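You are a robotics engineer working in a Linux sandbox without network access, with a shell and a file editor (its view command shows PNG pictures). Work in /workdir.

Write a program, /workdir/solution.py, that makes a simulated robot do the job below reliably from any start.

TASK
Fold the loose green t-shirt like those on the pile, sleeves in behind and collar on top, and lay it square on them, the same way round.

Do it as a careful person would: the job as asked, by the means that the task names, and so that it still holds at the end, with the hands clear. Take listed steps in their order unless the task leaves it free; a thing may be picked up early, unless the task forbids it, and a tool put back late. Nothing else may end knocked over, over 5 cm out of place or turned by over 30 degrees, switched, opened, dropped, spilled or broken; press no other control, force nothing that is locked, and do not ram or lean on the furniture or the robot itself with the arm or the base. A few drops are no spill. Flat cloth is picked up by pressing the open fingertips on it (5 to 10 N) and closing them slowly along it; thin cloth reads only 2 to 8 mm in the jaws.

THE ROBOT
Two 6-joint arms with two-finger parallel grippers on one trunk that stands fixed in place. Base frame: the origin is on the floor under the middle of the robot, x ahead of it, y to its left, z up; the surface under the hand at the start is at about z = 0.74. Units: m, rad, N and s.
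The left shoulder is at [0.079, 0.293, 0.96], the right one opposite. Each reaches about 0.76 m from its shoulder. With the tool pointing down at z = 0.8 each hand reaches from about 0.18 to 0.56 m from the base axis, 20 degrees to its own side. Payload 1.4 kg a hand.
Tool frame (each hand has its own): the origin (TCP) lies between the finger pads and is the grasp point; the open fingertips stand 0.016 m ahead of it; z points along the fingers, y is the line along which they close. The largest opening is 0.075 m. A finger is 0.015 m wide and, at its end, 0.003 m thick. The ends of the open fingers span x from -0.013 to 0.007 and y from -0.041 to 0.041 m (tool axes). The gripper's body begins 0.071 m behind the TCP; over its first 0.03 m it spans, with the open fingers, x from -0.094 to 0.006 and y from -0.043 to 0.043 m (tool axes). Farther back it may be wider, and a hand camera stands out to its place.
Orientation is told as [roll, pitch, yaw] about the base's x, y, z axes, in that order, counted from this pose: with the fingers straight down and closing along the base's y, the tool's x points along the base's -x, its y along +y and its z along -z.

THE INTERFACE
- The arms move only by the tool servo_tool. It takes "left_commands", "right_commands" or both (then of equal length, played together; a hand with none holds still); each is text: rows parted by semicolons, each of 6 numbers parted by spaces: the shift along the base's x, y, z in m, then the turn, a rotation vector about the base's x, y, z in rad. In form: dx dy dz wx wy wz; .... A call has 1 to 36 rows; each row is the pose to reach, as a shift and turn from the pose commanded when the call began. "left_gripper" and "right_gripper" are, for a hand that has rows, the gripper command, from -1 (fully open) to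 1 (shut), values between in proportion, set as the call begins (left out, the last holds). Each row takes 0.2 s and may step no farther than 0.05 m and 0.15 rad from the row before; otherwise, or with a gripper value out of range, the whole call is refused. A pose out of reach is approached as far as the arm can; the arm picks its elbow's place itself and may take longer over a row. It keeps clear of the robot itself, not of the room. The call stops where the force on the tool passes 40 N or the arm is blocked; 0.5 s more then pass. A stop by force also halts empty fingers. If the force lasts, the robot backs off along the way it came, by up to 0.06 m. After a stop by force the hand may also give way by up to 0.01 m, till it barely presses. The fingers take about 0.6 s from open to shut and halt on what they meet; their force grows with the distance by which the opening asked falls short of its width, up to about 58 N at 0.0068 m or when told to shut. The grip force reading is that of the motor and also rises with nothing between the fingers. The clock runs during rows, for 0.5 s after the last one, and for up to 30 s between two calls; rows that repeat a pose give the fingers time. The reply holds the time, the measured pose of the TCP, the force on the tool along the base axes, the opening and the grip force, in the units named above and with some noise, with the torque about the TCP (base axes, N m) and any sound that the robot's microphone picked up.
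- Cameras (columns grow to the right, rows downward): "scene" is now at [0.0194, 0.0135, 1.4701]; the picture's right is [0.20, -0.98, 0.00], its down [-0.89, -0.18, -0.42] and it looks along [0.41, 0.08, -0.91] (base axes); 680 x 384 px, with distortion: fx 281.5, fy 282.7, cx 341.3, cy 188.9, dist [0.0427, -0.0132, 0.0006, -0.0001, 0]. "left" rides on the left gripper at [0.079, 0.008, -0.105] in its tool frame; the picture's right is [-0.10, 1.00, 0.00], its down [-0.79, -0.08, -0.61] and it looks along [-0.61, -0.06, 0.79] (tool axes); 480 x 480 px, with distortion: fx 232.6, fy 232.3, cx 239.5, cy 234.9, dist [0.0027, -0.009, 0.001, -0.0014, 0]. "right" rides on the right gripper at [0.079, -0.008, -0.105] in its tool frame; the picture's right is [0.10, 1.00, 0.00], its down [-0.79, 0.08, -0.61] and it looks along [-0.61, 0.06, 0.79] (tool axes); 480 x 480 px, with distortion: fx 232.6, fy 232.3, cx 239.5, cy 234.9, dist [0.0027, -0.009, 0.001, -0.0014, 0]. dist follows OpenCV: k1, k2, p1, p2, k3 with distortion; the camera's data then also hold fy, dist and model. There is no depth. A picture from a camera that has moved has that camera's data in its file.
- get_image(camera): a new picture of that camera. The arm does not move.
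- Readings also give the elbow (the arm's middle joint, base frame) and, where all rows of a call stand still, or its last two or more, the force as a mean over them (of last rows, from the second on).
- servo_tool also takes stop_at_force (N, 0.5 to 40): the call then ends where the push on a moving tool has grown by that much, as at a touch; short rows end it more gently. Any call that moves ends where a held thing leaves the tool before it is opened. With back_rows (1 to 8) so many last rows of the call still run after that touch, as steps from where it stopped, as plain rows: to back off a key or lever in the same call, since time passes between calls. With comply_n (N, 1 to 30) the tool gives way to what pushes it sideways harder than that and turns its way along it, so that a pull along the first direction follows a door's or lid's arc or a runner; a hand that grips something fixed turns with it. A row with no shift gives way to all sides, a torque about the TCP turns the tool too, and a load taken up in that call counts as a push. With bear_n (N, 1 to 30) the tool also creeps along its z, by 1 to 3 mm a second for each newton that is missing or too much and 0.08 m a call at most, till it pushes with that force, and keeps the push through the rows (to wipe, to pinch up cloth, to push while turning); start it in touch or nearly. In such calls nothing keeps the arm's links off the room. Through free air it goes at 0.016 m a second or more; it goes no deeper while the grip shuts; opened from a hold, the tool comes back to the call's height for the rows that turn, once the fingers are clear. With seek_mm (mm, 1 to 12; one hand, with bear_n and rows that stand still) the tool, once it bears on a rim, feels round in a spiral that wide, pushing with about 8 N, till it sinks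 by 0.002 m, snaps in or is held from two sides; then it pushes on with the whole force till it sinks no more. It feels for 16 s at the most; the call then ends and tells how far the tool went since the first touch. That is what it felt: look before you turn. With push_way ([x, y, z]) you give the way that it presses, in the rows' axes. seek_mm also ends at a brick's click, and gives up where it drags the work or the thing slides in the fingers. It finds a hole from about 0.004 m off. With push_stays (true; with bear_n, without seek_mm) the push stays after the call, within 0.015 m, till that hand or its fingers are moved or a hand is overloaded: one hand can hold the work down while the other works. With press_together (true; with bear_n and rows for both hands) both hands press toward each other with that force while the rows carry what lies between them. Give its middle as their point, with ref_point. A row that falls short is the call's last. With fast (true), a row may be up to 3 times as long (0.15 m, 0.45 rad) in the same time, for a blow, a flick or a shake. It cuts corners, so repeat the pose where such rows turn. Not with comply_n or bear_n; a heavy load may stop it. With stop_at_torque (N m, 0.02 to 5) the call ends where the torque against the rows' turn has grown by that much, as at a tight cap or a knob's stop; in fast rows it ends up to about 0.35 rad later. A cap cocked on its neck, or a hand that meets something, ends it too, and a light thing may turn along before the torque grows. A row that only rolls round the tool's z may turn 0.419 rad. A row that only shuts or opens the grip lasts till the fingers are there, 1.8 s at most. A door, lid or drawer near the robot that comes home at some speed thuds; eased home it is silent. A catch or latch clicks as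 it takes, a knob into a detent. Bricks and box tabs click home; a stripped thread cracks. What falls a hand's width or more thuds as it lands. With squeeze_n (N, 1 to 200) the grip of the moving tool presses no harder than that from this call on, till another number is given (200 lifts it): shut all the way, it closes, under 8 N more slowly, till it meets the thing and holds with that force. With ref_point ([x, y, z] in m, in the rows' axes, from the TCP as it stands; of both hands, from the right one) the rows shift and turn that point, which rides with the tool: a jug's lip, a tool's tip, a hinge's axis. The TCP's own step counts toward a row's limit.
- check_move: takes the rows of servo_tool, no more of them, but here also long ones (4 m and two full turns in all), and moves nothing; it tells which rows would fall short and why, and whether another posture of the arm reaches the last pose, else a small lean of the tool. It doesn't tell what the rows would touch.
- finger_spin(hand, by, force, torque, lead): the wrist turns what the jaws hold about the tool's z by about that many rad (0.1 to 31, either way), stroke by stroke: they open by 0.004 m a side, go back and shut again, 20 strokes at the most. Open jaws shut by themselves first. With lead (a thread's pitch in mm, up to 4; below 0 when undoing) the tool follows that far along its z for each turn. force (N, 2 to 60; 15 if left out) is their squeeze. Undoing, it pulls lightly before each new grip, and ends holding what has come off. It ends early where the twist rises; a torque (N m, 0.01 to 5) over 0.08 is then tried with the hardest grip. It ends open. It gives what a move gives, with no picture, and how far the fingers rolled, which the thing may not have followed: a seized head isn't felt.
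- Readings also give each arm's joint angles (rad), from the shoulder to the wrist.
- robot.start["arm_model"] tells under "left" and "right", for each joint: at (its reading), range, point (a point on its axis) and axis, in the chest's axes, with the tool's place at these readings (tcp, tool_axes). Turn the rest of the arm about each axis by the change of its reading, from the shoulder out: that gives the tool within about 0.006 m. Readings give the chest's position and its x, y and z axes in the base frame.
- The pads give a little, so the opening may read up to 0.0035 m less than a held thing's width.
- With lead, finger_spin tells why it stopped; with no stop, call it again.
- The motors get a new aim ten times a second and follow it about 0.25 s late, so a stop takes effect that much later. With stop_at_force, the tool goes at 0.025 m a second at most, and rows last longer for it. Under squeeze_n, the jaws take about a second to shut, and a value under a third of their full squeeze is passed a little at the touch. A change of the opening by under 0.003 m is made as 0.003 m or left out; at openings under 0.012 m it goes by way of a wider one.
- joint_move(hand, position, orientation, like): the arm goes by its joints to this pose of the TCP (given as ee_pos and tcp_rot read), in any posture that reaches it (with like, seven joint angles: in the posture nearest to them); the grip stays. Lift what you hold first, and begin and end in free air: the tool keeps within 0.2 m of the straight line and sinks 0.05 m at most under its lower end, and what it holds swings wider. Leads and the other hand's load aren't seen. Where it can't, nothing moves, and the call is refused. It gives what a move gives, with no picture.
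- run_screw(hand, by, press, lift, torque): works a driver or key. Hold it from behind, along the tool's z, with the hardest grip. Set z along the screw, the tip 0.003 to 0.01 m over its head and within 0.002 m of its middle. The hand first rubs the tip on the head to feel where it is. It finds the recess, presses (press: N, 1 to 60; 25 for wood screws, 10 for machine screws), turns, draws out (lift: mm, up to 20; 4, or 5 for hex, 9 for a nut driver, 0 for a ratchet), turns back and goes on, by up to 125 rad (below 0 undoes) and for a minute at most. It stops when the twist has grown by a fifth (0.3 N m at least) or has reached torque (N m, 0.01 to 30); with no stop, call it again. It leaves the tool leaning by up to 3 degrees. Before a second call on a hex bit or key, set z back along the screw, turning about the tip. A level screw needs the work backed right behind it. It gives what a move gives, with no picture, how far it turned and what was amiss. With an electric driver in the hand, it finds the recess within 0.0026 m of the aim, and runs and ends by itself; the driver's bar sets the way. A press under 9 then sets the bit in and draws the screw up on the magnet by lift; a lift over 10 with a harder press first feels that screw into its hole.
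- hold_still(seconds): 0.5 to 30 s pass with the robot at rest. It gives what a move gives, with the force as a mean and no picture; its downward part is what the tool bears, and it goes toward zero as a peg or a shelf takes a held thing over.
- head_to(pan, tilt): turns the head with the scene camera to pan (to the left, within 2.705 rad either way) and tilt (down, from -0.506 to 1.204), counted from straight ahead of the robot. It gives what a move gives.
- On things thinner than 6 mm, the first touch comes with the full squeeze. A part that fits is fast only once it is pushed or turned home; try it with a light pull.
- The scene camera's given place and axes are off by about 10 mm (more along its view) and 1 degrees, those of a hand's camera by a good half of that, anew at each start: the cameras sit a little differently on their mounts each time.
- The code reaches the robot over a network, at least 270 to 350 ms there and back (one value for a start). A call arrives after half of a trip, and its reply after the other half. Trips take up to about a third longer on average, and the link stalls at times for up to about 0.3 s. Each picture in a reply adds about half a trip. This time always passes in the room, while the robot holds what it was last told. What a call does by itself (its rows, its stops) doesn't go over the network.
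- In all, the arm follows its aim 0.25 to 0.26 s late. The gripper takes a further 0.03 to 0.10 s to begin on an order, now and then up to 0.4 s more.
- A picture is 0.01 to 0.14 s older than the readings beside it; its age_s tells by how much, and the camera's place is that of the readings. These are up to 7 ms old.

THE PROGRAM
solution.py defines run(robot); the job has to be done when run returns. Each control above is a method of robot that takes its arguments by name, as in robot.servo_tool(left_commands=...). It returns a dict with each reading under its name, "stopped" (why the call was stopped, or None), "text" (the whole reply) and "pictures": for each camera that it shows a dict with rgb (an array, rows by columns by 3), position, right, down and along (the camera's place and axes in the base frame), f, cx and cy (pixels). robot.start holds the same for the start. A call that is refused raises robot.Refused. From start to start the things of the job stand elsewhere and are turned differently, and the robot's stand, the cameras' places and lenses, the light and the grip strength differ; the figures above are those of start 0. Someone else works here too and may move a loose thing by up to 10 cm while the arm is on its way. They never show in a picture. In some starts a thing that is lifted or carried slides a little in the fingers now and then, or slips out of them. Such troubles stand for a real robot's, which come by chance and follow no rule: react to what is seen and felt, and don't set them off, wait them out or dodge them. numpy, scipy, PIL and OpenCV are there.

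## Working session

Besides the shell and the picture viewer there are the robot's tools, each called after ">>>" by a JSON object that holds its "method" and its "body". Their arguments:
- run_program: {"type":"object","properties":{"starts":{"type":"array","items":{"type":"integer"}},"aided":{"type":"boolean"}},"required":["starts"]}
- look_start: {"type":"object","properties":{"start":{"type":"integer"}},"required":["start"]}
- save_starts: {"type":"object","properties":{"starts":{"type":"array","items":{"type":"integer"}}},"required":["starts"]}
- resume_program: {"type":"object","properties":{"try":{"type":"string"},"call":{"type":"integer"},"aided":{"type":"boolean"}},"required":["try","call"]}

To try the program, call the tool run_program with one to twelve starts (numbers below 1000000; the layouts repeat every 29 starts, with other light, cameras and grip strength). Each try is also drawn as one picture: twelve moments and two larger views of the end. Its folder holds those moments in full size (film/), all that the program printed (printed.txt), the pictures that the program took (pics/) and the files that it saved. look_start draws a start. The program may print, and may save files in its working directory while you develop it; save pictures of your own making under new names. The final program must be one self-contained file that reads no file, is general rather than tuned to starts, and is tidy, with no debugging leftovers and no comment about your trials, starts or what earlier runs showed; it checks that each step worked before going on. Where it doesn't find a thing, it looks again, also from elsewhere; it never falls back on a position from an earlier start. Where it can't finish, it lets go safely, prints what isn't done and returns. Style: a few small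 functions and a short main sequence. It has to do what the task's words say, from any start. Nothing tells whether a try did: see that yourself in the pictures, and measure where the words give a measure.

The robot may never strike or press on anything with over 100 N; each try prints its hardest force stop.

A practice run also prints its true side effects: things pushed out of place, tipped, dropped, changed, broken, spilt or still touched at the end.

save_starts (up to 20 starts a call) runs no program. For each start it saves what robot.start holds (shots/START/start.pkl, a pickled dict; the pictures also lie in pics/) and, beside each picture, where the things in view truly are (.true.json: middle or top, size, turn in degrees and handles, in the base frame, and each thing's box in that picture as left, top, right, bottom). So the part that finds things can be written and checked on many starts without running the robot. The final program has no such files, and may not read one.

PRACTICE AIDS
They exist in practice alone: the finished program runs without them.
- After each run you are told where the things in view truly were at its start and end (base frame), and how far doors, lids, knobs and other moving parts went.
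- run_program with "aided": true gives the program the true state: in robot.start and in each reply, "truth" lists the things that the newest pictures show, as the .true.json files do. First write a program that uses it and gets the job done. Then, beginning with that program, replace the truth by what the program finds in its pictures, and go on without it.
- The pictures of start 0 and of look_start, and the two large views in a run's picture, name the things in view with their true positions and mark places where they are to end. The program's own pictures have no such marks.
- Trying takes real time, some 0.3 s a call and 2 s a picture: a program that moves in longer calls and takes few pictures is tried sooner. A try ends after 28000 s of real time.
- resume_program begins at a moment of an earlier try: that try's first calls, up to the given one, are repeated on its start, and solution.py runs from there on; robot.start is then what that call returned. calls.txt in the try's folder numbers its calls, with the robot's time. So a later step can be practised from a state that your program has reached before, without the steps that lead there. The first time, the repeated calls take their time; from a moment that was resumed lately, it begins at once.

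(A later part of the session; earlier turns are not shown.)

View /workdir/dev/sheet0.png

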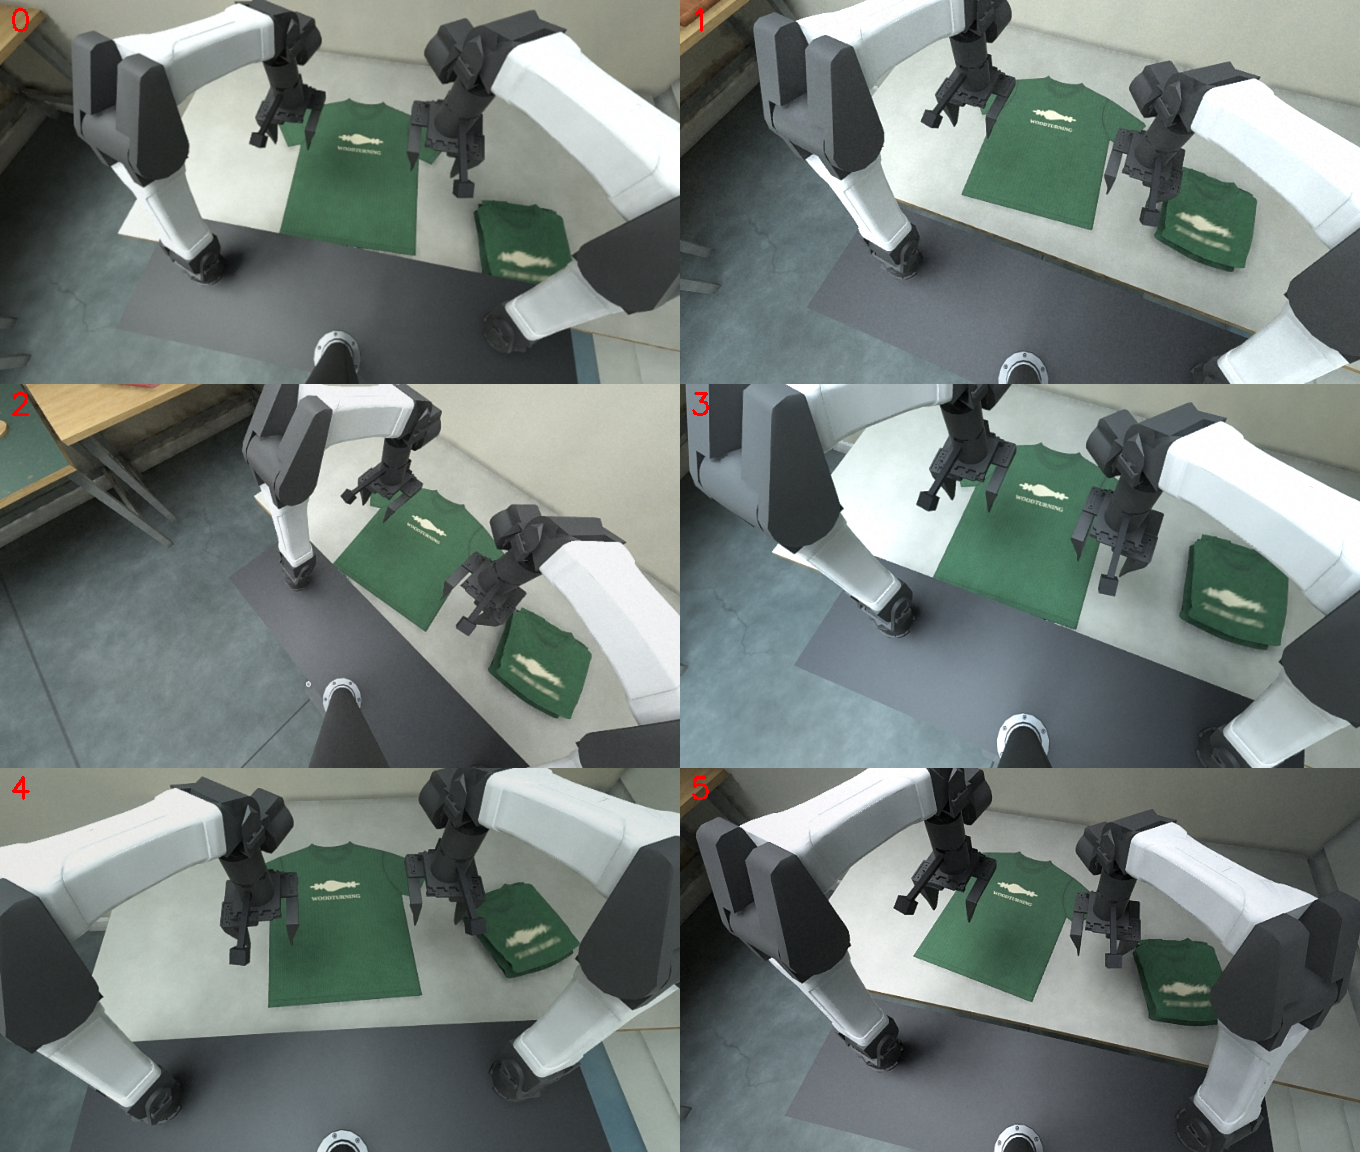

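View /workdir/dev/sheet1.png

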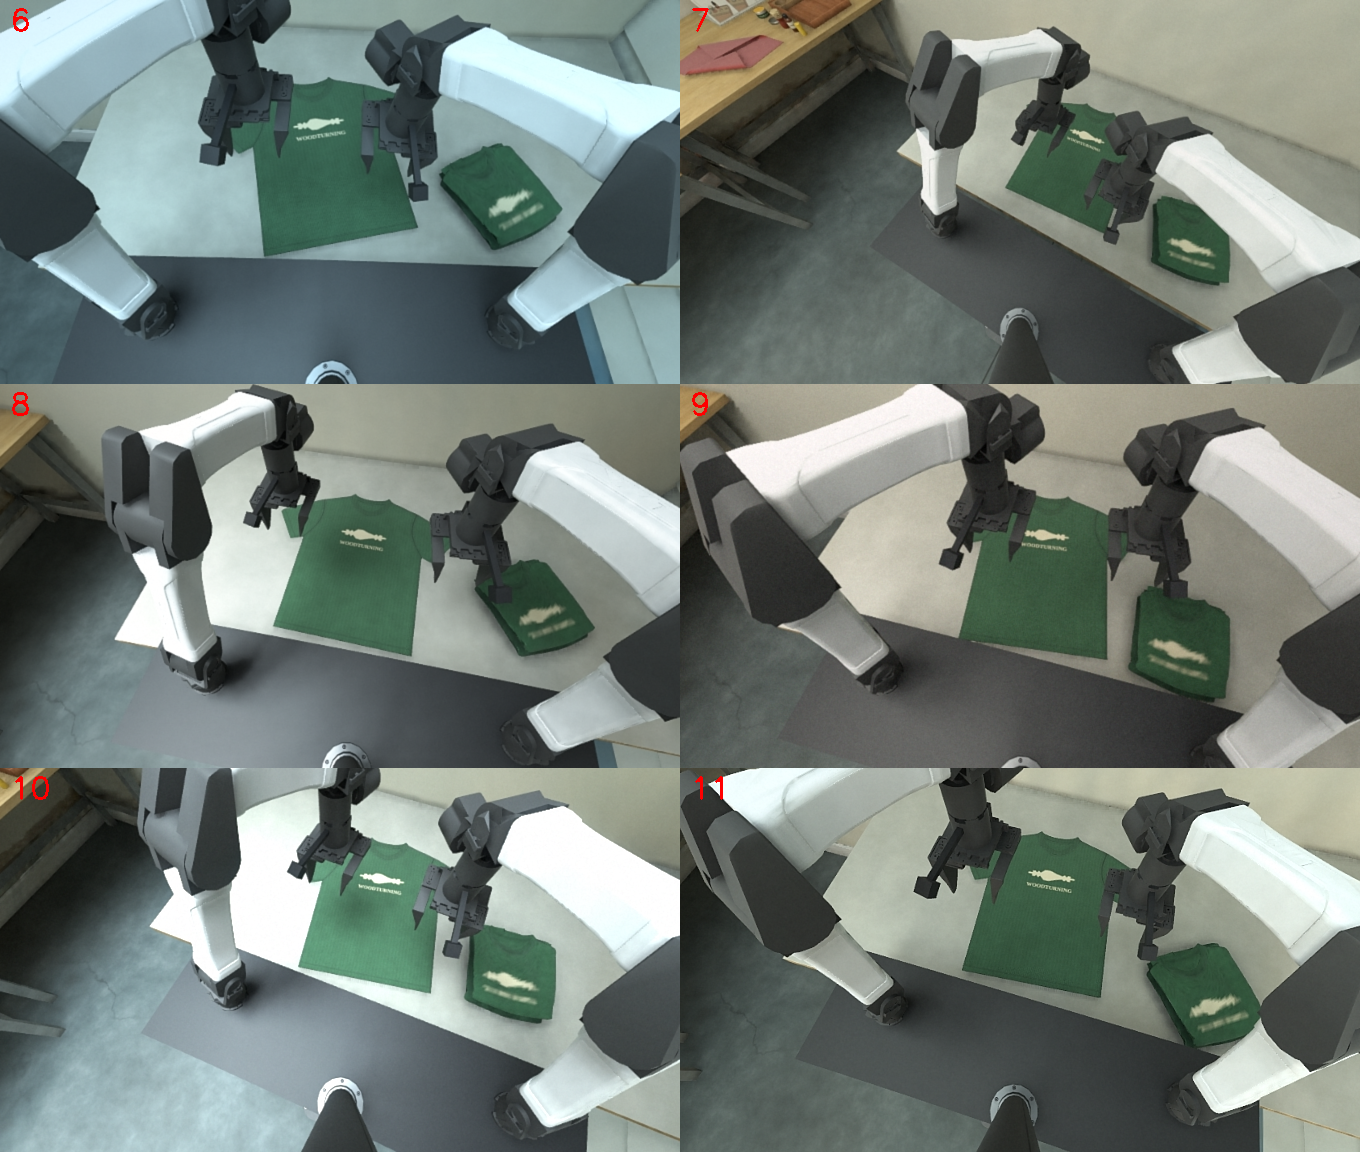

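View /workdir/dev/sheet2.png

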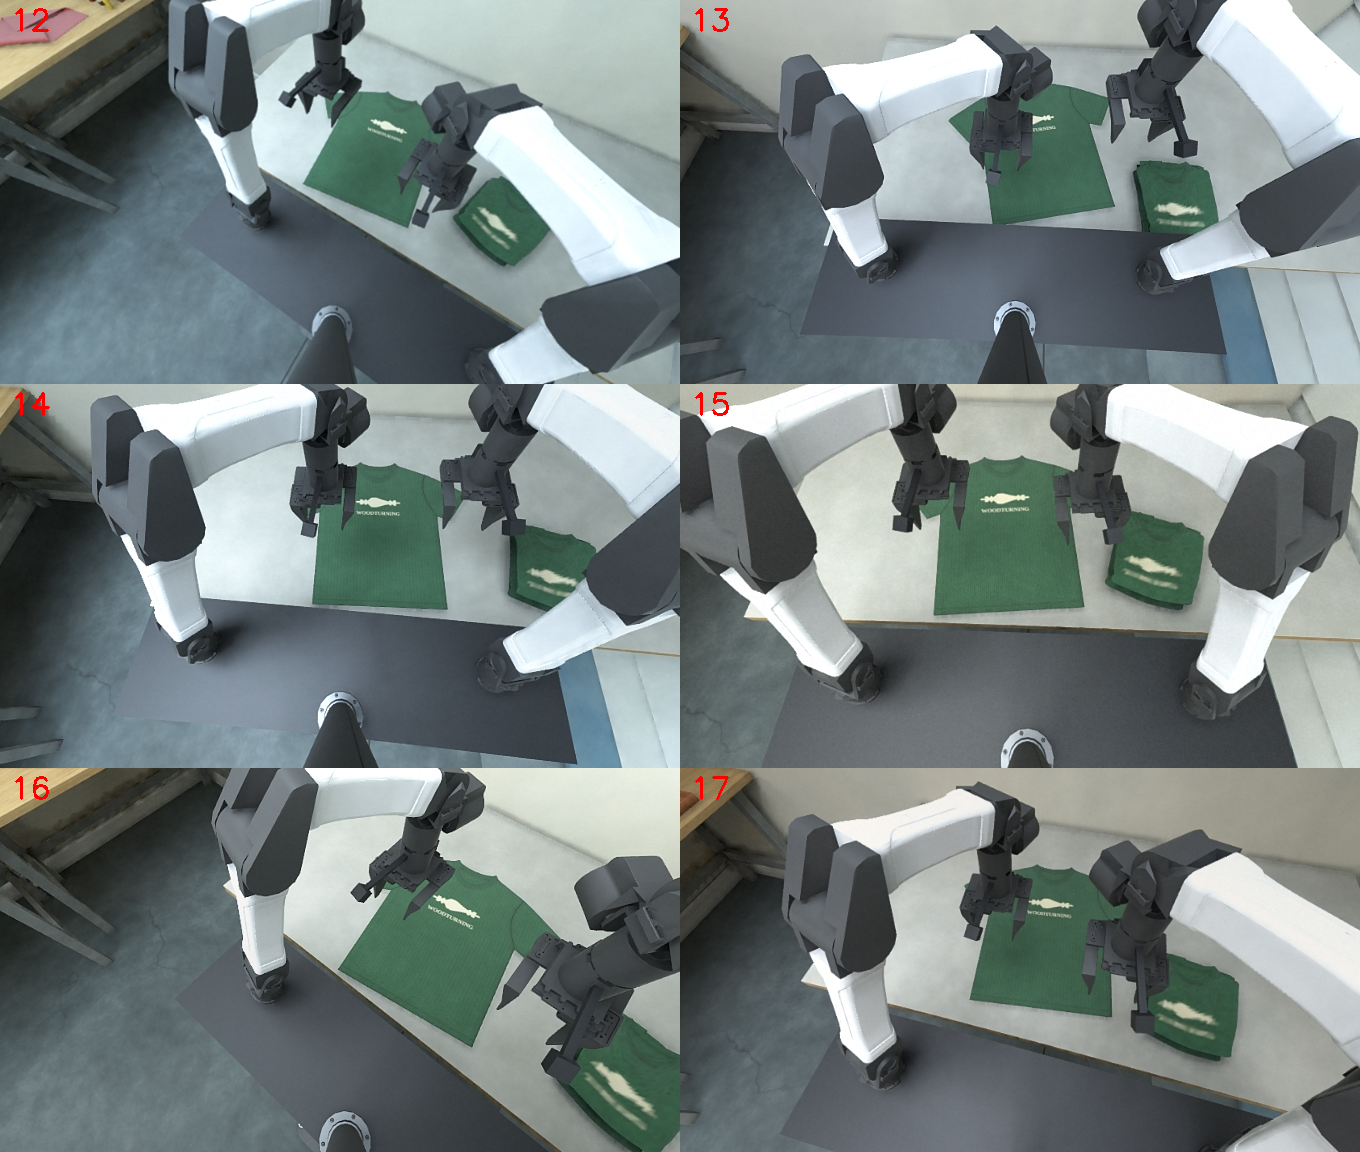

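View /workdir/dev/sheet3.png

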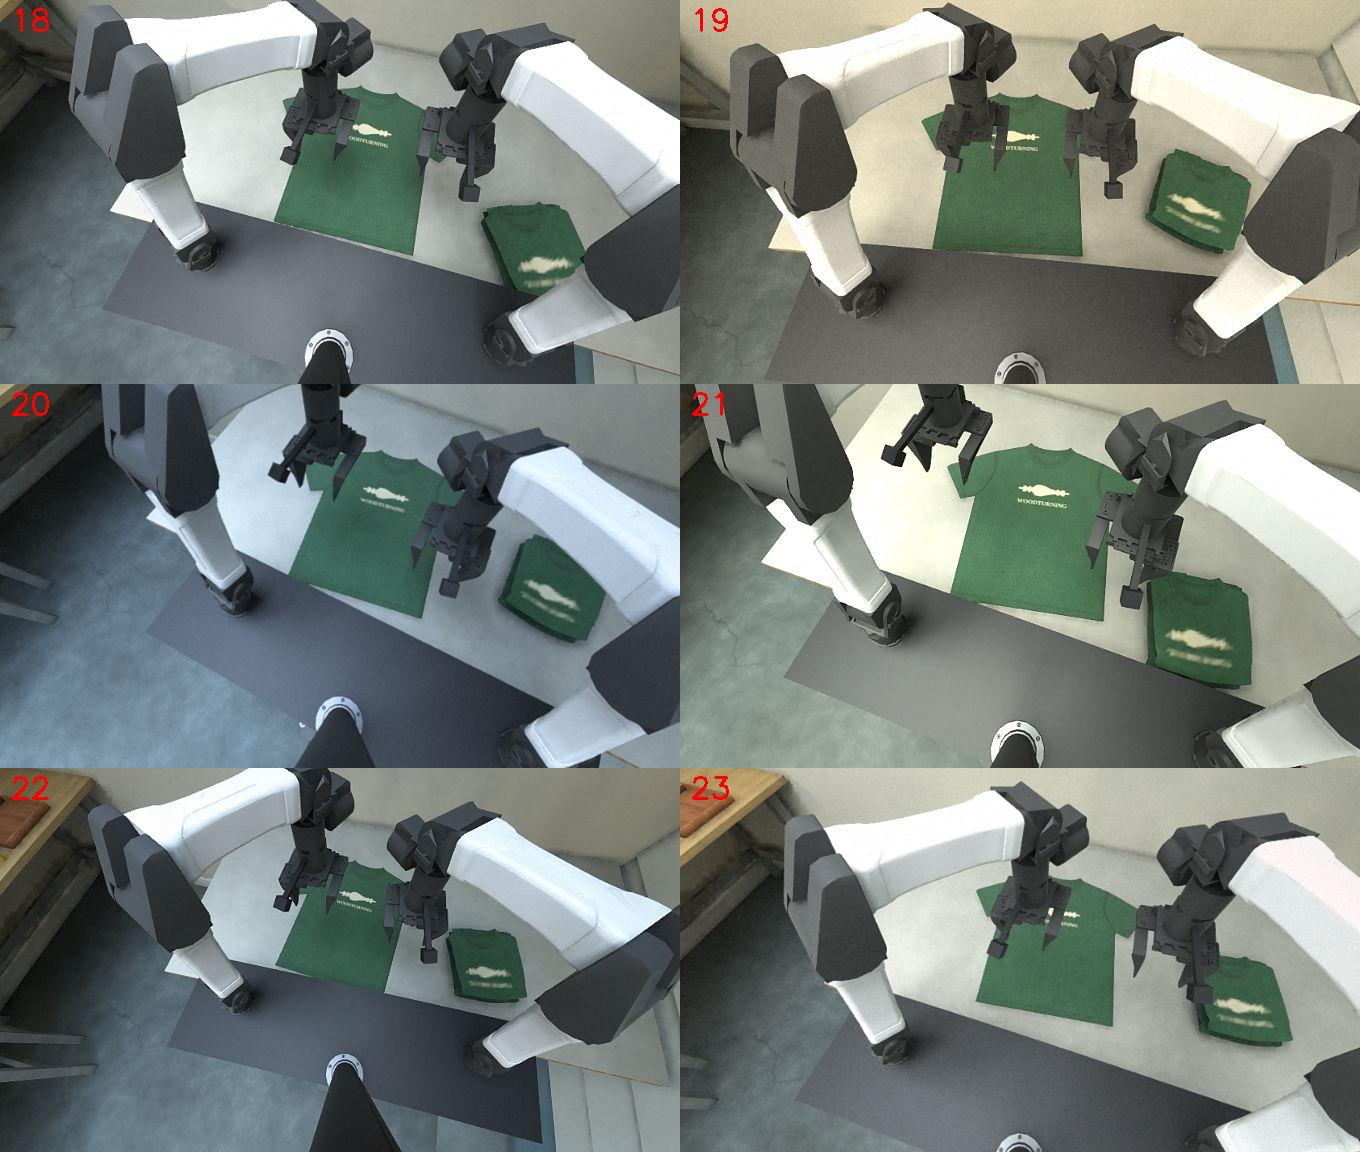

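View /workdir/dev/sheet4.png

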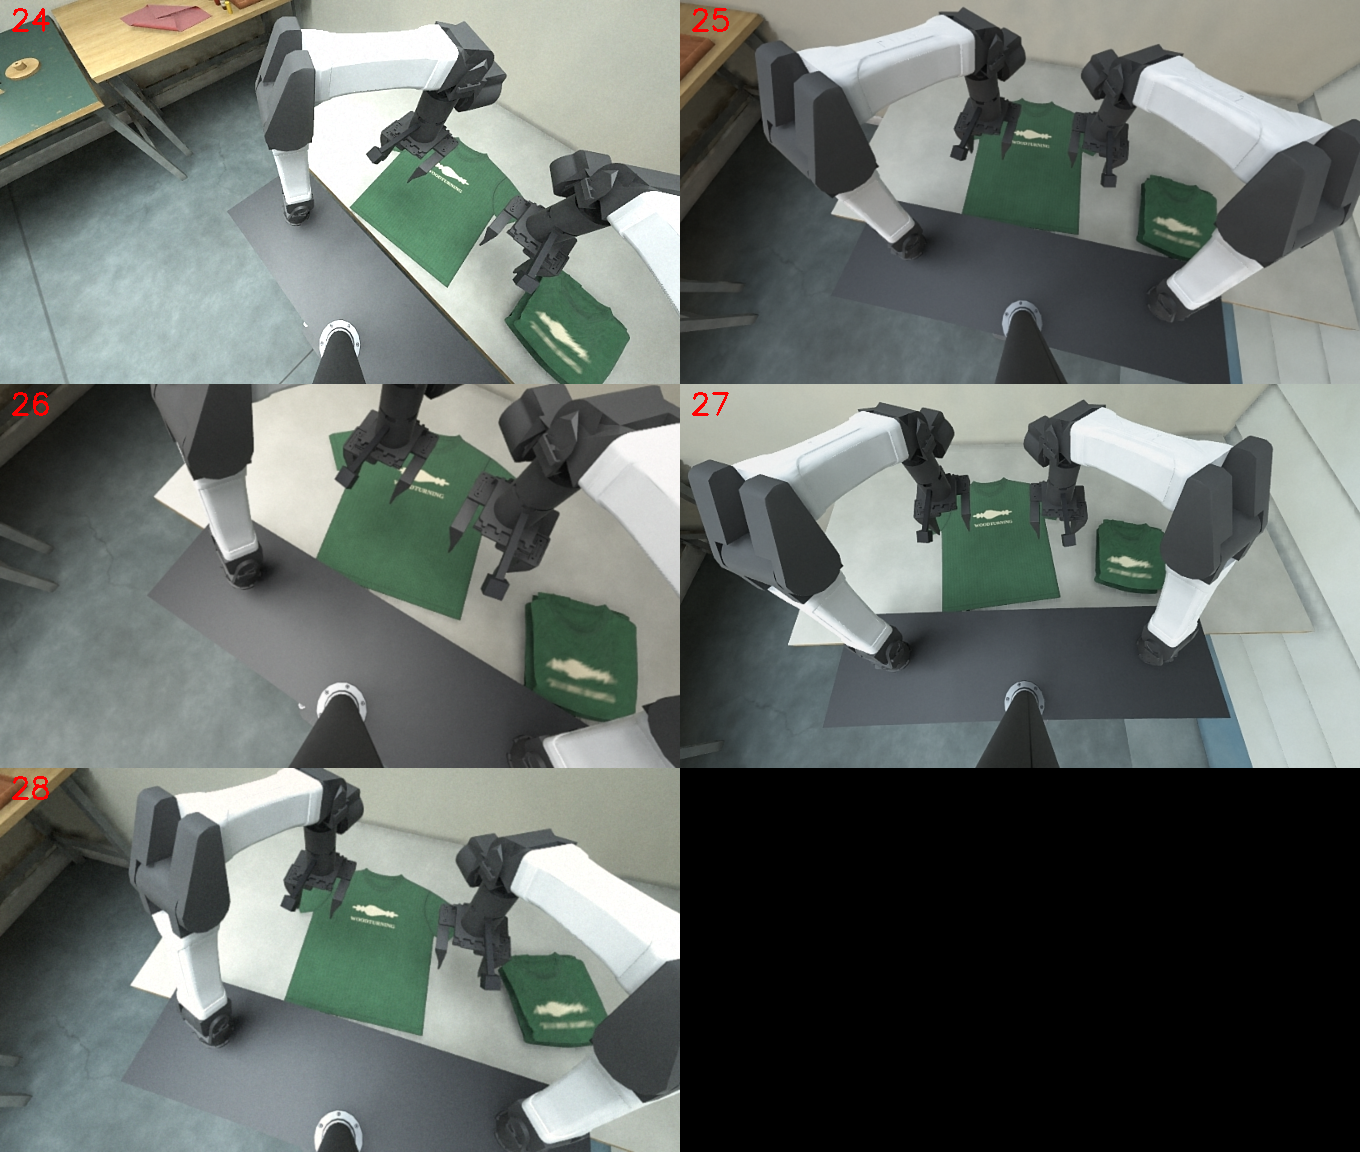

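```bash
cd /workdir; cat > dev/geo.py <<'E'
import pickle,json,numpy as np,cv2
def K(p): return np.array([[p['f'],0,p['cx']],[0,p['fy'],p['cy']],[0,0,1]])
def ray(p,uv):
    n=cv2.undistortPoints(np.array(uv,float).reshape(-1,1,2),K(p),np.array(p['dist'],float)).reshape(-1,2)
    return n[:,:1]*p['right']+n[:,1:]*p['down']+p['along']
def onz(p,uv,z):
    r=ray(p,uv); return p['position']+r*((z-p['position'][2])/r[:,2:])
def load(s): return pickle.load(open(f'/workdir/shots/{s}/start.pkl','rb'))
if __name__=='__main__':
    p=load(27)['pictures']['scene']
    for z in (0.74,0.78,0.82,0.86,0.89):
        print(z, onz(p,[(888-680,655-384),(1165-680,648-384),(823-680,727-384),(1230-680,717-384),(1000-680,609-384),(1024-680,703-384)],z).round(3).tolist())
    print('table',onz(p,[(789-680,645-384),(1312-680,630-384),(1000-680,452-384)],0.74).round(3))
    p=load(1)['pictures']['scene']
    print('table',onz(p,[(1000-680,236),(1200-680,310)],0.74).round(3))
    p=load(22)['pictures']['scene']
    print('table',onz(p,[(165,969-768),(670,1085-768),(360,826-768)],0.74).round(3))
    fs=[(load(s)['pictures']['scene']['f'],load(s)['pictures']['scene']['position'].round(2).tolist(),load(s)['pictures']['left']['f']) for s in range(29)]
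    print(fs)
E
python3 dev/geo.py
```

```text
0.74 [[0.056, 0.374, 0.74], [0.065, -0.409, 0.74], [-0.111, 0.502, 0.74], [-0.103, -0.533, 0.74], [0.181, 0.062, 0.74], [-0.07, -0.007, 0.74]]
0.78 [[0.054, 0.353, 0.78], [0.062, -0.387, 0.78], [-0.104, 0.474, 0.78], [-0.096, -0.504, 0.78], [0.172, 0.058, 0.78], [-0.065, -0.006, 0.78]]
0.82 [[0.052, 0.332, 0.82], [0.059, -0.364, 0.82], [-0.097, 0.446, 0.82], [-0.09, -0.475, 0.82], [0.163, 0.055, 0.82], [-0.061, -0.006, 0.82]]
0.86 [[0.049, 0.312, 0.86], [0.057, -0.342, 0.86], [-0.09, 0.419, 0.86], [-0.083, -0.445, 0.86], [0.154, 0.052, 0.86], [-0.056, -0.006, 0.86]]
0.89 [[0.048, 0.296, 0.89], [0.055, -0.325, 0.89], [-0.085, 0.398, 0.89], [-0.078, -0.423, 0.89], [0.147, 0.049, 0.89], [-0.052, -0.006, 0.89]]
table [[ 0.089  0.653  0.74 ]
 [ 0.112 -0.836  0.74 ]
 [ 0.81   0.073  0.74 ]]
table [[ 0.21   0.158  0.74 ]
 [ 0.216 -0.336  0.74 ]]
table [[ 0.12   0.624  0.74 ]
 [ 0.13  -0.872  0.74 ]
 [ 0.886  0.134  0.74 ]]
[(281.5, [0.02, 0.01, 1.47], 232.6), (292.6, [0.02, 0.02, 1.47], 232.6), (233.5, [-0.0, 0.05, 1.47], 232.6), (314.3, [0.01, 0.02, 1.47], 232.6), (314.5, [0.02, -0.0, 1.47], 232.6), (288.7, [0.02, 0.02, 1.47], 232.6), (317.1, [0.02, 0.0, 1.47], 232.6), (232.3, [0.01, 0.03, 1.47], 232.6), (287.9, [0.03, 0.01, 1.48], 232.6), (292.8, [0.02, 0.02, 1.47], 232.6), (274.3, [0.01, 0.02, 1.47], 232.6), (293.6, [0.01, 0.02, 1.47], 232.6), (241.7, [0.01, 0.03, 1.47], 232.6), (256.2, [0.02, 0.0, 1.47], 232.6), (268.4, [0.02, 0.01, 1.47], 232.6), (308.4, [0.02, 0.0, 1.47], 232.6), (301.0, [0.01, 0.04, 1.47], 232.6), (293.5, [0.02, 0.02, 1.47], 232.6), (290.0, [0.02, 0.02, 1.47], 232.6), (301.2, [0.02, 0.01, 1.47], 232.6), (292.1, [0.01, 0.03, 1.47], 232.6), (319.3, [0.01, 0.02, 1.47], 232.6), (231.5, [0.01, 0.01, 1.47], 232.6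), (280.5, [0.02, 0.02, 1.48], 232.6), (232.1, [-0.0, 0.05, 1.47], 232.6), (238.6, [0.02, 0.01, 1.47], 232.6), (317.8, [0.0, 0.03, 1.46], 232.6), (241.4, [0.02, -0.0, 1.47], 232.6), (291.6, [0.02, 0.02, 1.47], 232.6)]
```

```bash
cd /workdir; cat > dev/base.py <<'E'
import numpy as np, cv2, time, pickle
from scipy.spatial.transform import Rotation as Rot
HANDS=("left","right")
DOWN=np.diag([-1.0,1.0,-1.0])
def rot(yaw=0.0,lean=0.0,lean_dir=0.0):
    """fingers down, turned by yaw about z, then leaning so that the fingers point toward lean_dir"""
    ax=np.array([np.sin(lean_dir),-np.cos(lean_dir),0.0])
    return Rot.from_rotvec(ax*lean).as_matrix()@Rot.from_rotvec([0,0,yaw]).as_matrix()@DOWN
class Bot:
    def __init__(s,robot):
        s.r=robot; s.last=robot.start; s.n=0
        s.cmd={h:s.meas(h) for h in HANDS}
        s.t0=time.time()
    def meas(s,h):
        return np.array(s.last[h+"_ee_pos"]), Rot.from_euler("xyz",s.last[h+"_tcp_rot"]).as_matrix()@DOWN
    def take(s,rep,tag=""):
        s.last={**s.last,**rep}; s.n+=1
        print(f"[{s.n}] {tag} t={rep.get('time_s')} stop={rep.get('stopped')} pics={list(rep.get('pictures',{}))}")
        for h in HANDS:
            if h+"_ee_pos" in rep:
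                p,R=s.meas(h)
                print("    ",h,p,"err",((p-s.cmd[h][0])*1000).round(1),"rot",np.degrees(Rot.from_matrix(R@s.cmd[h][1].T).as_rotvec()).round(1),"F",rep[h+"_force"],"gap",rep[h+"_finger_gap"],rep[h+"_gripper_force"])
        return rep
    def rows(s,h,poses):
        p0,R0=s.cmd[h]
        return ";".join(" ".join(f"{v:.5f}" for v in [*(p-p0),*Rot.from_matrix(R@R0.T).as_rotvec()]) for p,R in poses)
    def move(s,paths,step=0.04,turn=0.13,grip=None,hold=0,tag="",**kw):
        """paths: hand -> list of (p,R) waypoints, same count"""
        hs=list(paths); cur={h:s.cmd[h] for h in hs}; out={h:[] for h in hs}
        for i in range(len(paths[hs[0]])):
            n=1; seg={}
            for h in hs:
                p,R=paths[h][i]; p=np.array(p,float); R=cur[h][1] if R is None else R
                w=Rot.from_matrix(R@cur[h][1].T).as_rotvec(); seg[h]=(p,R,w)
                n=max(n,int(np.ceil(max(np.linalg.norm(p-cur[h][0])/step,np.linalg.norm(w)/turn)-1e-6)))
            for h in hs:
                p,R,w=seg[h]
                out[h]+=[(cur[h][0]+(p-cur[h][0])*k/n,Rot.from_rotvec(w*k/n).as_matrix()@cur[h][1]) for k in range(1,n+1)]
                cur[h]=(p,R)
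        for h in hs: out[h]+=[out[h][-1]]*hold
        for a in range(0,len(out[hs[0]]),36):
            args={h+"_commands":s.rows(h,out[h][a:a+36]) for h in hs}
            if grip is not None: args.update({h+"_gripper":grip for h in hs})
            rep=s.r.servo_tool(**args,**kw)
            for h in hs: s.cmd[h]=out[h][a:a+36][-1]
            s.take(rep,tag)
            if rep["stopped"]: break
        return rep
    def pic(s,cam,name=None):
        p=s.r.get_image(camera=cam)["pictures"][cam]
        if name: pickle.dump(p,open(name+".pkl","wb"))
        return p
E
cat > dev/e1.py <<'E'
def run(robot):
    b=Bot(robot)
    print(robot.start.get("truth"))
    r=b.move({"left":[([0.25,0.55,1.0],rot(0.8))],"right":[([0.25,-0.6,1.0],rot(-0.8))]},tag="park")
    print(r["text"])
    r=robot.head_to(pan=0.0,tilt=1.1); print(r["text"]); print(r.keys(), r["pictures"].keys())
    b.pic("scene","e1_scene")
    for h,sg in (("left",1),("right",-1)):
      for x in (0.18,0.22,0.26):
        for yaw in (0,1.5,-1.5):
          r=robot.check_move(**{h+"_commands":b.rows(h,[(np.array([0.35,sg*0.15,0.9]),rot(yaw)),(np.array([x,sg*0.15,0.76]),rot(yaw))])})
          print(h,x,yaw,r["text"])
    print(r)
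E
cat dev/base.py dev/e1.py > solution.py
```

```text
(no output)
```

>>> {"method": "run_program", "body": {"starts": [1], "aided": true}}

```text
start 1: the program ran to its end; ended at 12 s after 21 calls; force stops 0; side effects: none; picture: runs/004_start1/film.png
truly, at the start (base frame, m): green t-shirt middle [0.553, 0.142, 0.742], its own corners (two of the hem, then the upper outer ends) [[0.28, 0.304, 0.742], [0.308, -0.06, 0.743], [0.7, -0.122, 0.743], [0.659, 0.425, 0.743]], the middle of its top edge [0.776, 0.158, 0.742], 100% lying open; folded green t-shirt middle [0.444, -0.317, 0.771], turned -94.0 degrees; folded green t-shirt middle [0.438, -0.311, 0.75], turned -97.0 degrees
truly, at the end (base frame, m): green t-shirt middle [0.553, 0.142, 0.742], its own corners (two of the hem, then the upper outer ends) [[0.28, 0.304, 0.742], [0.308, -0.06, 0.743], [0.7, -0.122, 0.743], [0.659, 0.425, 0.743]], the middle of its top edge [0.776, 0.158, 0.742], 100% lying open; folded green t-shirt middle [0.444, -0.317, 0.771], turned -94.0 degrees; folded green t-shirt middle [0.438, -0.311, 0.75], turned -97.0 degrees
m and 0.0 rad; no clear posture reaches the last pose from here)
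left 0.22 0 every row is in reach
left 0.22 1.5 left hand would fall short: row 2 (row 2: the arm would meet the robot's body; short by 0.01 m and 0.0 rad; no clear posture reaches the last pose from here; it does with the tool turned by [-0.175, 0.192, 0.0] rad about the base axes)
left 0.22 -1.5 left hand would fall short: row 2 (row 2: the arm would meet the robot's body; short by 0.012 m and 0.0 rad; no clear posture reaches the last pose from here; it does with the tool turned by [-0.017, 0.262, 0.0] rad about the base axes)
left 0.26 0 every row is in reach
left 0.26 1.5 every row is in reach
left 0.26 -1.5 every row is in reach
right 0.18 0 every row is in reach
right 0.18 1.5 right hand would fall short: row 2 (row 2: the arm would meet the robot's body; short by 0.062 m and 0.0 rad; no clear posture reaches the last pose from here)
right 0.18 -1.5 right hand would fall short: row 2 (row 2: the arm would meet the robot's body; short by 0.061 m and 0.0 rad; no clear posture reaches the last pose from here)
right 0.22 0 every row is in reach
right 0.22 1.5 right hand would fall short: row 2 (row 2: the arm would meet the robot's body; short by 0.011 m and 0.0 rad; no clear posture reaches the last pose from here; it does with the tool turned by [-0.175, 0.192, 0.0] rad about the base axes)
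right 0.22 -1.5 right hand would fall short: row 2 (row 2: joint 6 at its end (1 is at the shoulder); short by 0.011 m and 0.0 rad; no clear posture reaches the last pose from here; it does with the tool turned by [-0.017, 0.262, 0.0] rad about the base axes)
right 0.26 0 every row is in reach
right 0.26 1.5 every row is in reach
right 0.26 -1.5 every row is in reach
{'stopped': None, 'text': 'every row is in reach', 'every row is in reach': '', 'truth': [{'name': 'green t-shirt', 'centre': [0.553, 0.142, 0.742], 'corners': [[0.308, -0.06, 0.743], [0.7, -0.122, 0.743], [0.659, 0.425, 0.743], [0.28, 0.304, 0.742]], 'top_z': 0.748, 'own_corners': [[0.28, 0.304, 0.742], [0.308, -0.06, 0.743], [0.7, -0.122, 0.743], [0.659, 0.425, 0.743]], 'lies_open': 1.0, 'neck': [0.776, 0.158, 0.742]}, {'name': 'folded green t-shirt', 'centre': [0.444, -0.317, 0.771], 'size': [0.215, 0.244, 0.021], 'yaw': -94.0, 'tilt': 0, 'foot_top_z': [0.761, 0.781]}, {'name': 'folded green t-shirt', 'centre': [0.438, -0.311, 0.75], 'size': [0.215, 0.244, 0.021], 'yaw': -97.0, 'tilt': 0, 'foot_top_z': [0.74, 0.761]}], 'pictures': {}}
```

```bash
cd /workdir; ls -R runs/004_start1; head -c 4500 runs/004_start1/printed.txt; cat runs/004_start1/calls.txt | head -8 | cut -c1-300; ls
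```

```text
runs/004_start1:
calls.txt
e1_scene.pkl
film
film.png
pics
printed.txt
solution.py

runs/004_start1/film:
00_0s.png
01_0s.png
02_5s.png
03_5s.png
04_5s.png
05_5s.png
06_10s.png
07_10s.png
08_10s.png
09_10s.png
10_12s.png
11_12s.png

runs/004_start1/pics:
000_left.json
000_left.png
000_right.json
000_right.png
000_scene.json
000_scene.png
003_scene.json
003_scene.png
[{'name': 'green t-shirt', 'centre': [0.553, 0.142, 0.742], 'corners': [[0.308, -0.06, 0.743], [0.7, -0.122, 0.743], [0.659, 0.425, 0.743], [0.28, 0.304, 0.742]], 'top_z': 0.748, 'own_corners': [[0.28, 0.304, 0.742], [0.308, -0.06, 0.743], [0.7, -0.122, 0.743], [0.659, 0.425, 0.743]], 'lies_open': 1.0, 'neck': [0.776, 0.158, 0.742]}, {'name': 'folded green t-shirt', 'centre': [0.444, -0.317, 0.771], 'size': [0.215, 0.244, 0.021], 'yaw': -94.0, 'tilt': 0, 'foot_top_z': [0.761, 0.781]}, {'name': 'folded green t-shirt', 'centre': [0.438, -0.311, 0.75], 'size': [0.215, 0.244, 0.021], 'yaw': -97.0, 'tilt': 0, 'foot_top_z': [0.74, 0.761]}]
[1] park t=3.3 stop=None pics=[]
     left [0.2505 0.5495 1.    ] err [ 0.5 -0.5  0. ] rot [ 0.4 -0.   0.2] F [-1.6, -2.0, -1.5] gap 0.0751 0.2
     right [ 0.25   -0.5993  1.0001] err [0.  0.7 0.1] rot [-0.4 -0.2 -0. ] F [-1.6, 3.6, -2.0] gap 0.0751 0.1
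time_s: 3.3
left_ee_pos: [0.2505, 0.5495, 1.0]
left_tcp_rot: [0.004, -0.005, 0.803]
left_force: [-1.6, -2.0, -1.5]
left_wrist_torque: [-0.03, -0.05, 0.01]
left_finger_gap: 0.0751
left_gripper_force: 0.2
left_joint angles: [-0.904, 0.333, 0.0, 1.354, 1.449, 1.574, -0.101]
left_elbow: [0.126, 0.3831, 1.21]
right_ee_pos: [0.25, -0.5993, 1.0001]
right_tcp_rot: [-0.003, -0.007, -0.8]
right_force: [-1.6, 3.6, -2.0]
right_wrist_torque: [0.01, -0.01, -0.03]
right_finger_gap: 0.0751
right_gripper_force: 0.1
right_joint angles: [-0.981, 0.51, 0.0, 1.1, 1.524, 1.574, -0.182]
right_elbow: [0.1429, -0.424, 1.1899]
left joints allow a turn about the tool's z of: [1.92, -2.269]
right joints allow a turn about the tool's z of: [2.269, -1.92]
chest position: [-0.0002, 0.0, 0.9599]
chest axes: [[1.0, 0.0, 0.0], [0.0, 1.0, 0.0], [0.0, 0.0, 1.0]]
head pan, tilt: [0.368, 1.112]
time_s: 4.9
left_ee_pos: [0.2506, 0.5497, 0.9999]
left_tcp_rot: [0.004, -0.005, 0.803]
left_force: [-1.0, -1.1, -0.3]
left_wrist_torque: [0.01, -0.04, 0.0]
left_finger_gap: 0.0751
left_gripper_force: 0.0
left_joint angles: [-0.904, 0.333, 0.0, 1.354, 1.449, 1.574, -0.101]
left_elbow: [0.1258, 0.383, 1.2092]
right_ee_pos: [0.2505, -0.6003, 1.0004]
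right_tcp_rot: [-0.003, -0.005, -0.801]
right_force: [1.2, -0.6, 1.3]
right_wrist_torque: [-0.01, 0.0, 0.04]
right_finger_gap: 0.0751
right_gripper_force: 0.2
right_joint angles: [-0.983, 0.517, 0.0, 1.087, 1.531, 1.574, -0.182]
right_elbow: [0.144, -0.425, 1.1892]
chest position: [-0.0002, 0.0, 0.9599]
chest axes: [[1.0, 0.0, 0.0], [0.0, 1.0, 0.0], [0.0, 0.0, 1.0]]
head pan, tilt: [0.002, 1.1]
dict_keys(['stopped', 'text', 'time_s', 'left_ee_pos', 'left_tcp_rot', 'left_force', 'left_wrist_torque', 'left_finger_gap', 'left_gripper_force', 'left_joint angles', 'left_elbow', 'right_ee_pos', 'right_tcp_rot', 'right_force', 'right_wrist_torque', 'right_finger_gap', 'right_gripper_force', 'right_joint angles', 'right_elbow', 'chest position', 'chest axes', 'head pan, tilt', 'truth', 'pictures']) dict_keys([])
left 0.18 0 every row is in reach
left 0.18 1.5 left hand would fall short: row 2 (row 2: the arm would meet the robot's body; short by 0.061 m and 0.0 rad; no clear posture reaches the last pose from here)
left 0.18 -1.5 left hand would fall short: row 2 (row 2: the arm would meet the robot's body; short by 0.062 m and 0.0 rad; no clear posture reaches the last pose from here)
left 0.22 0 every row is in reach
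left 0.22 1.5 left hand would fall short: row 2 (row 2: the arm would meet the robot's body; short by 0.01 m and 0.0 rad; no clear posture reaches the last pose from here; it does with the tool turned by [-0.175, 0.192, 0.0] rad about the base axes)
left 0.22 -1.5 left hand would fall short: row 2 (row 2: the arm would meet the robot's body; short by 0.012 m and 0.0 rad; no clear posture reaches the last pose from here; it does with the tool turned by [-0.017, 0.262, 0.0] rad about the base axes)
left 0.26 0 every row is in reach
left 0.26 1.5 every row is in reach
left 0.26 -1.5 every row is in reach
right 0.18 0 every row is in reach
right 0.18 1.5 right hand would fall short: row 2 (row 2: the arm would meet the robot's body; short by 0.062 m and 0.0 rad; no clear posture reaches the last pose from here)
right 0.18 -1.5 right hand would fall short: row 2 (row 2: the arm would meet the robot's body; short by 0.061 m and 0.0 rad; no clear posture reaches the last pose from here)
right 0.22 0 every row is in reach
right 0.22 1.5 right hand would fall short: row 2 (row 2: the arm would meet the robot's body; short by 0.011 m and 0.0 rad1 3.3 s servo_tool
2 4.9 s head_to
3 5.2 s get_image
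4 5.7 s check_move
5 6.1 s check_move
6 6.5 s check_move
7 6.9 s check_move
8 7.2 s check_move
dev
pics
runs
shots
solution.py
start0
```

View /workdir/runs/004_start1/film.png

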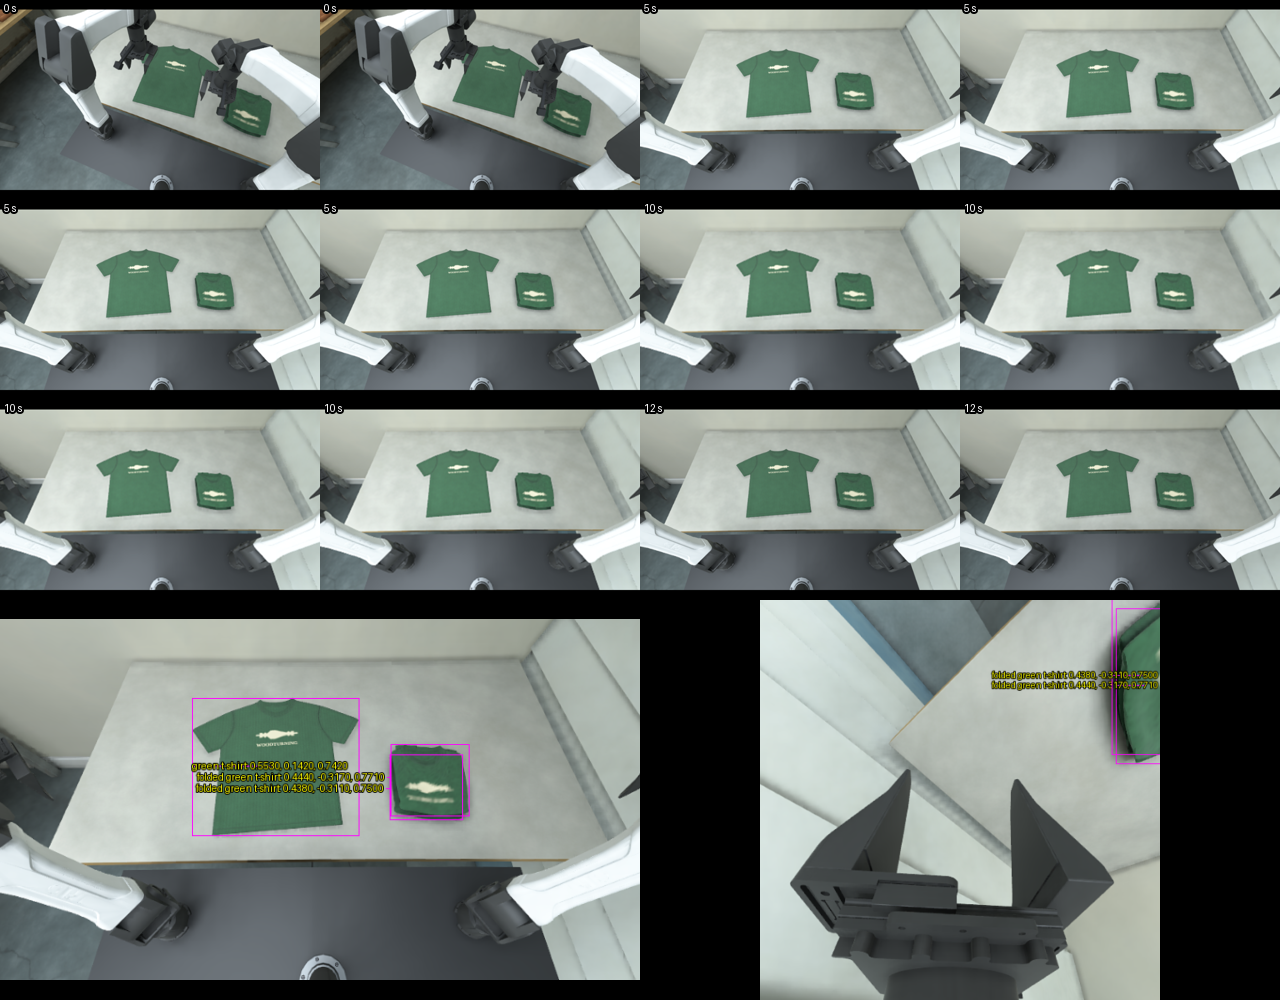

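```bash
cd /workdir; cat >> dev/base.py <<'E'
def look_R(h,cam_along,up=(0,0,1)):
    """tool orientation so that hand camera looks along a direction, picture upright"""
    s=1 if h=="left" else -1
    right=np.array([-0.10*s,1.0,0]);down=np.array([-0.79,-0.08*s,-0.61]);al=np.array([-0.61,-0.06*s,0.79])
    C=np.array([right,down,al]).T; U,_,V=np.linalg.svd(C); C=U@V
    a=np.array(cam_along,float);a/=np.linalg.norm(a)
    r=np.cross(a,up);r/=np.linalg.norm(r); d=np.cross(a,r)
    return np.array([-r,-d,a]).T@C.T
E
cat > dev/e2.py <<'E'
def run(robot):
    b=Bot(robot)
    robot.head_to(pan=0.1,tilt=1.1)
    P=np.array([0.305,0.25,0.0])
    Rv=look_R("right",[0.0,1,-0.25])
    b.move({"left":[(P+[0,0,0.80],rot(0))],"right":[([0.33,0.05,0.80],Rv)]},tag="above")
    b.pic("right");b.pic("left")
    b.move({"left":[(P+[0,0,0.765],None)]},tag="near")
    b.move({"left":[(P+[0,0,0.765],None)]},hold=5,bear_n=7,tag="bear")
    b.pic("right");b.pic("left")
    for g in (-0.5,0,0.5,1):
        r=b.move({"left":[(b.cmd["left"][0],None)]},hold=2,bear_n=7,grip=g,tag=f"close {g}")
        b.pic("right")
    print(r["text"])
    b.pic("left")
    b.move({"left":[(b.cmd["left"][0]+[0,0,0.05],None)]},step=0.02,tag="lift")
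    b.pic("right");b.pic("left")
    b.move({"left":[(b.cmd["left"][0]+[0.05,0,0.12],None)]},step=0.02,tag="lift")
    b.pic("right");b.pic("left");b.pic("scene")
    b.move({"left":[(b.cmd["left"][0]+[0.15,0,-0.12],None)]},step=0.02,tag="lay")
    b.pic("right");b.pic("left");b.pic("scene")
    b.move({"left":[(b.cmd["left"][0],None),(b.cmd["left"][0]+[0,0.2,0.2],None)]},grip=-1,tag="open")
    b.pic("right");b.pic("scene")
E
cat > dev/mont.py <<'E'
import sys,glob,cv2,numpy as np,os
# mont.py rundir pattern cols width [crop l t r b]
d,pat,cols,w=sys.argv[1],sys.argv[2],int(sys.argv[3]),int(sys.argv[4])
fs=sorted(sum([glob.glob(f"{d}/{p}") for p in pat.split(",")],[]))
ims=[]
for f in fs:
    im=cv2.imread(f)
    if len(sys.argv)>5:
        l,t,r,b=map(int,sys.argv[5:9]); im=im[t:b,l:r]
    im=cv2.resize(im,(w,int(w*im.shape[0]/im.shape[1])),interpolation=cv2.INTER_AREA if w<im.shape[1] else cv2.INTER_CUBIC)
    cv2.putText(im,os.path.basename(f)[:-4],(4,14),0,0.45,(0,0,255),1); ims.append(im)
H=max(i.shape[0] for i in ims)
ims=[np.pad(i,((0,H-i.shape[0]),(0,0),(0,0))) for i in ims]
while len(ims)%cols: ims.append(ims[0]*0)
cv2.imwrite("/workdir/dev/m.png",np.vstack([np.hstack(ims[i:i+cols]) for i in range(0,len(ims),cols)]))
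print(len(fs))
E
cat dev/base.py dev/e2.py > solution.py
```

```text
(no output)
```

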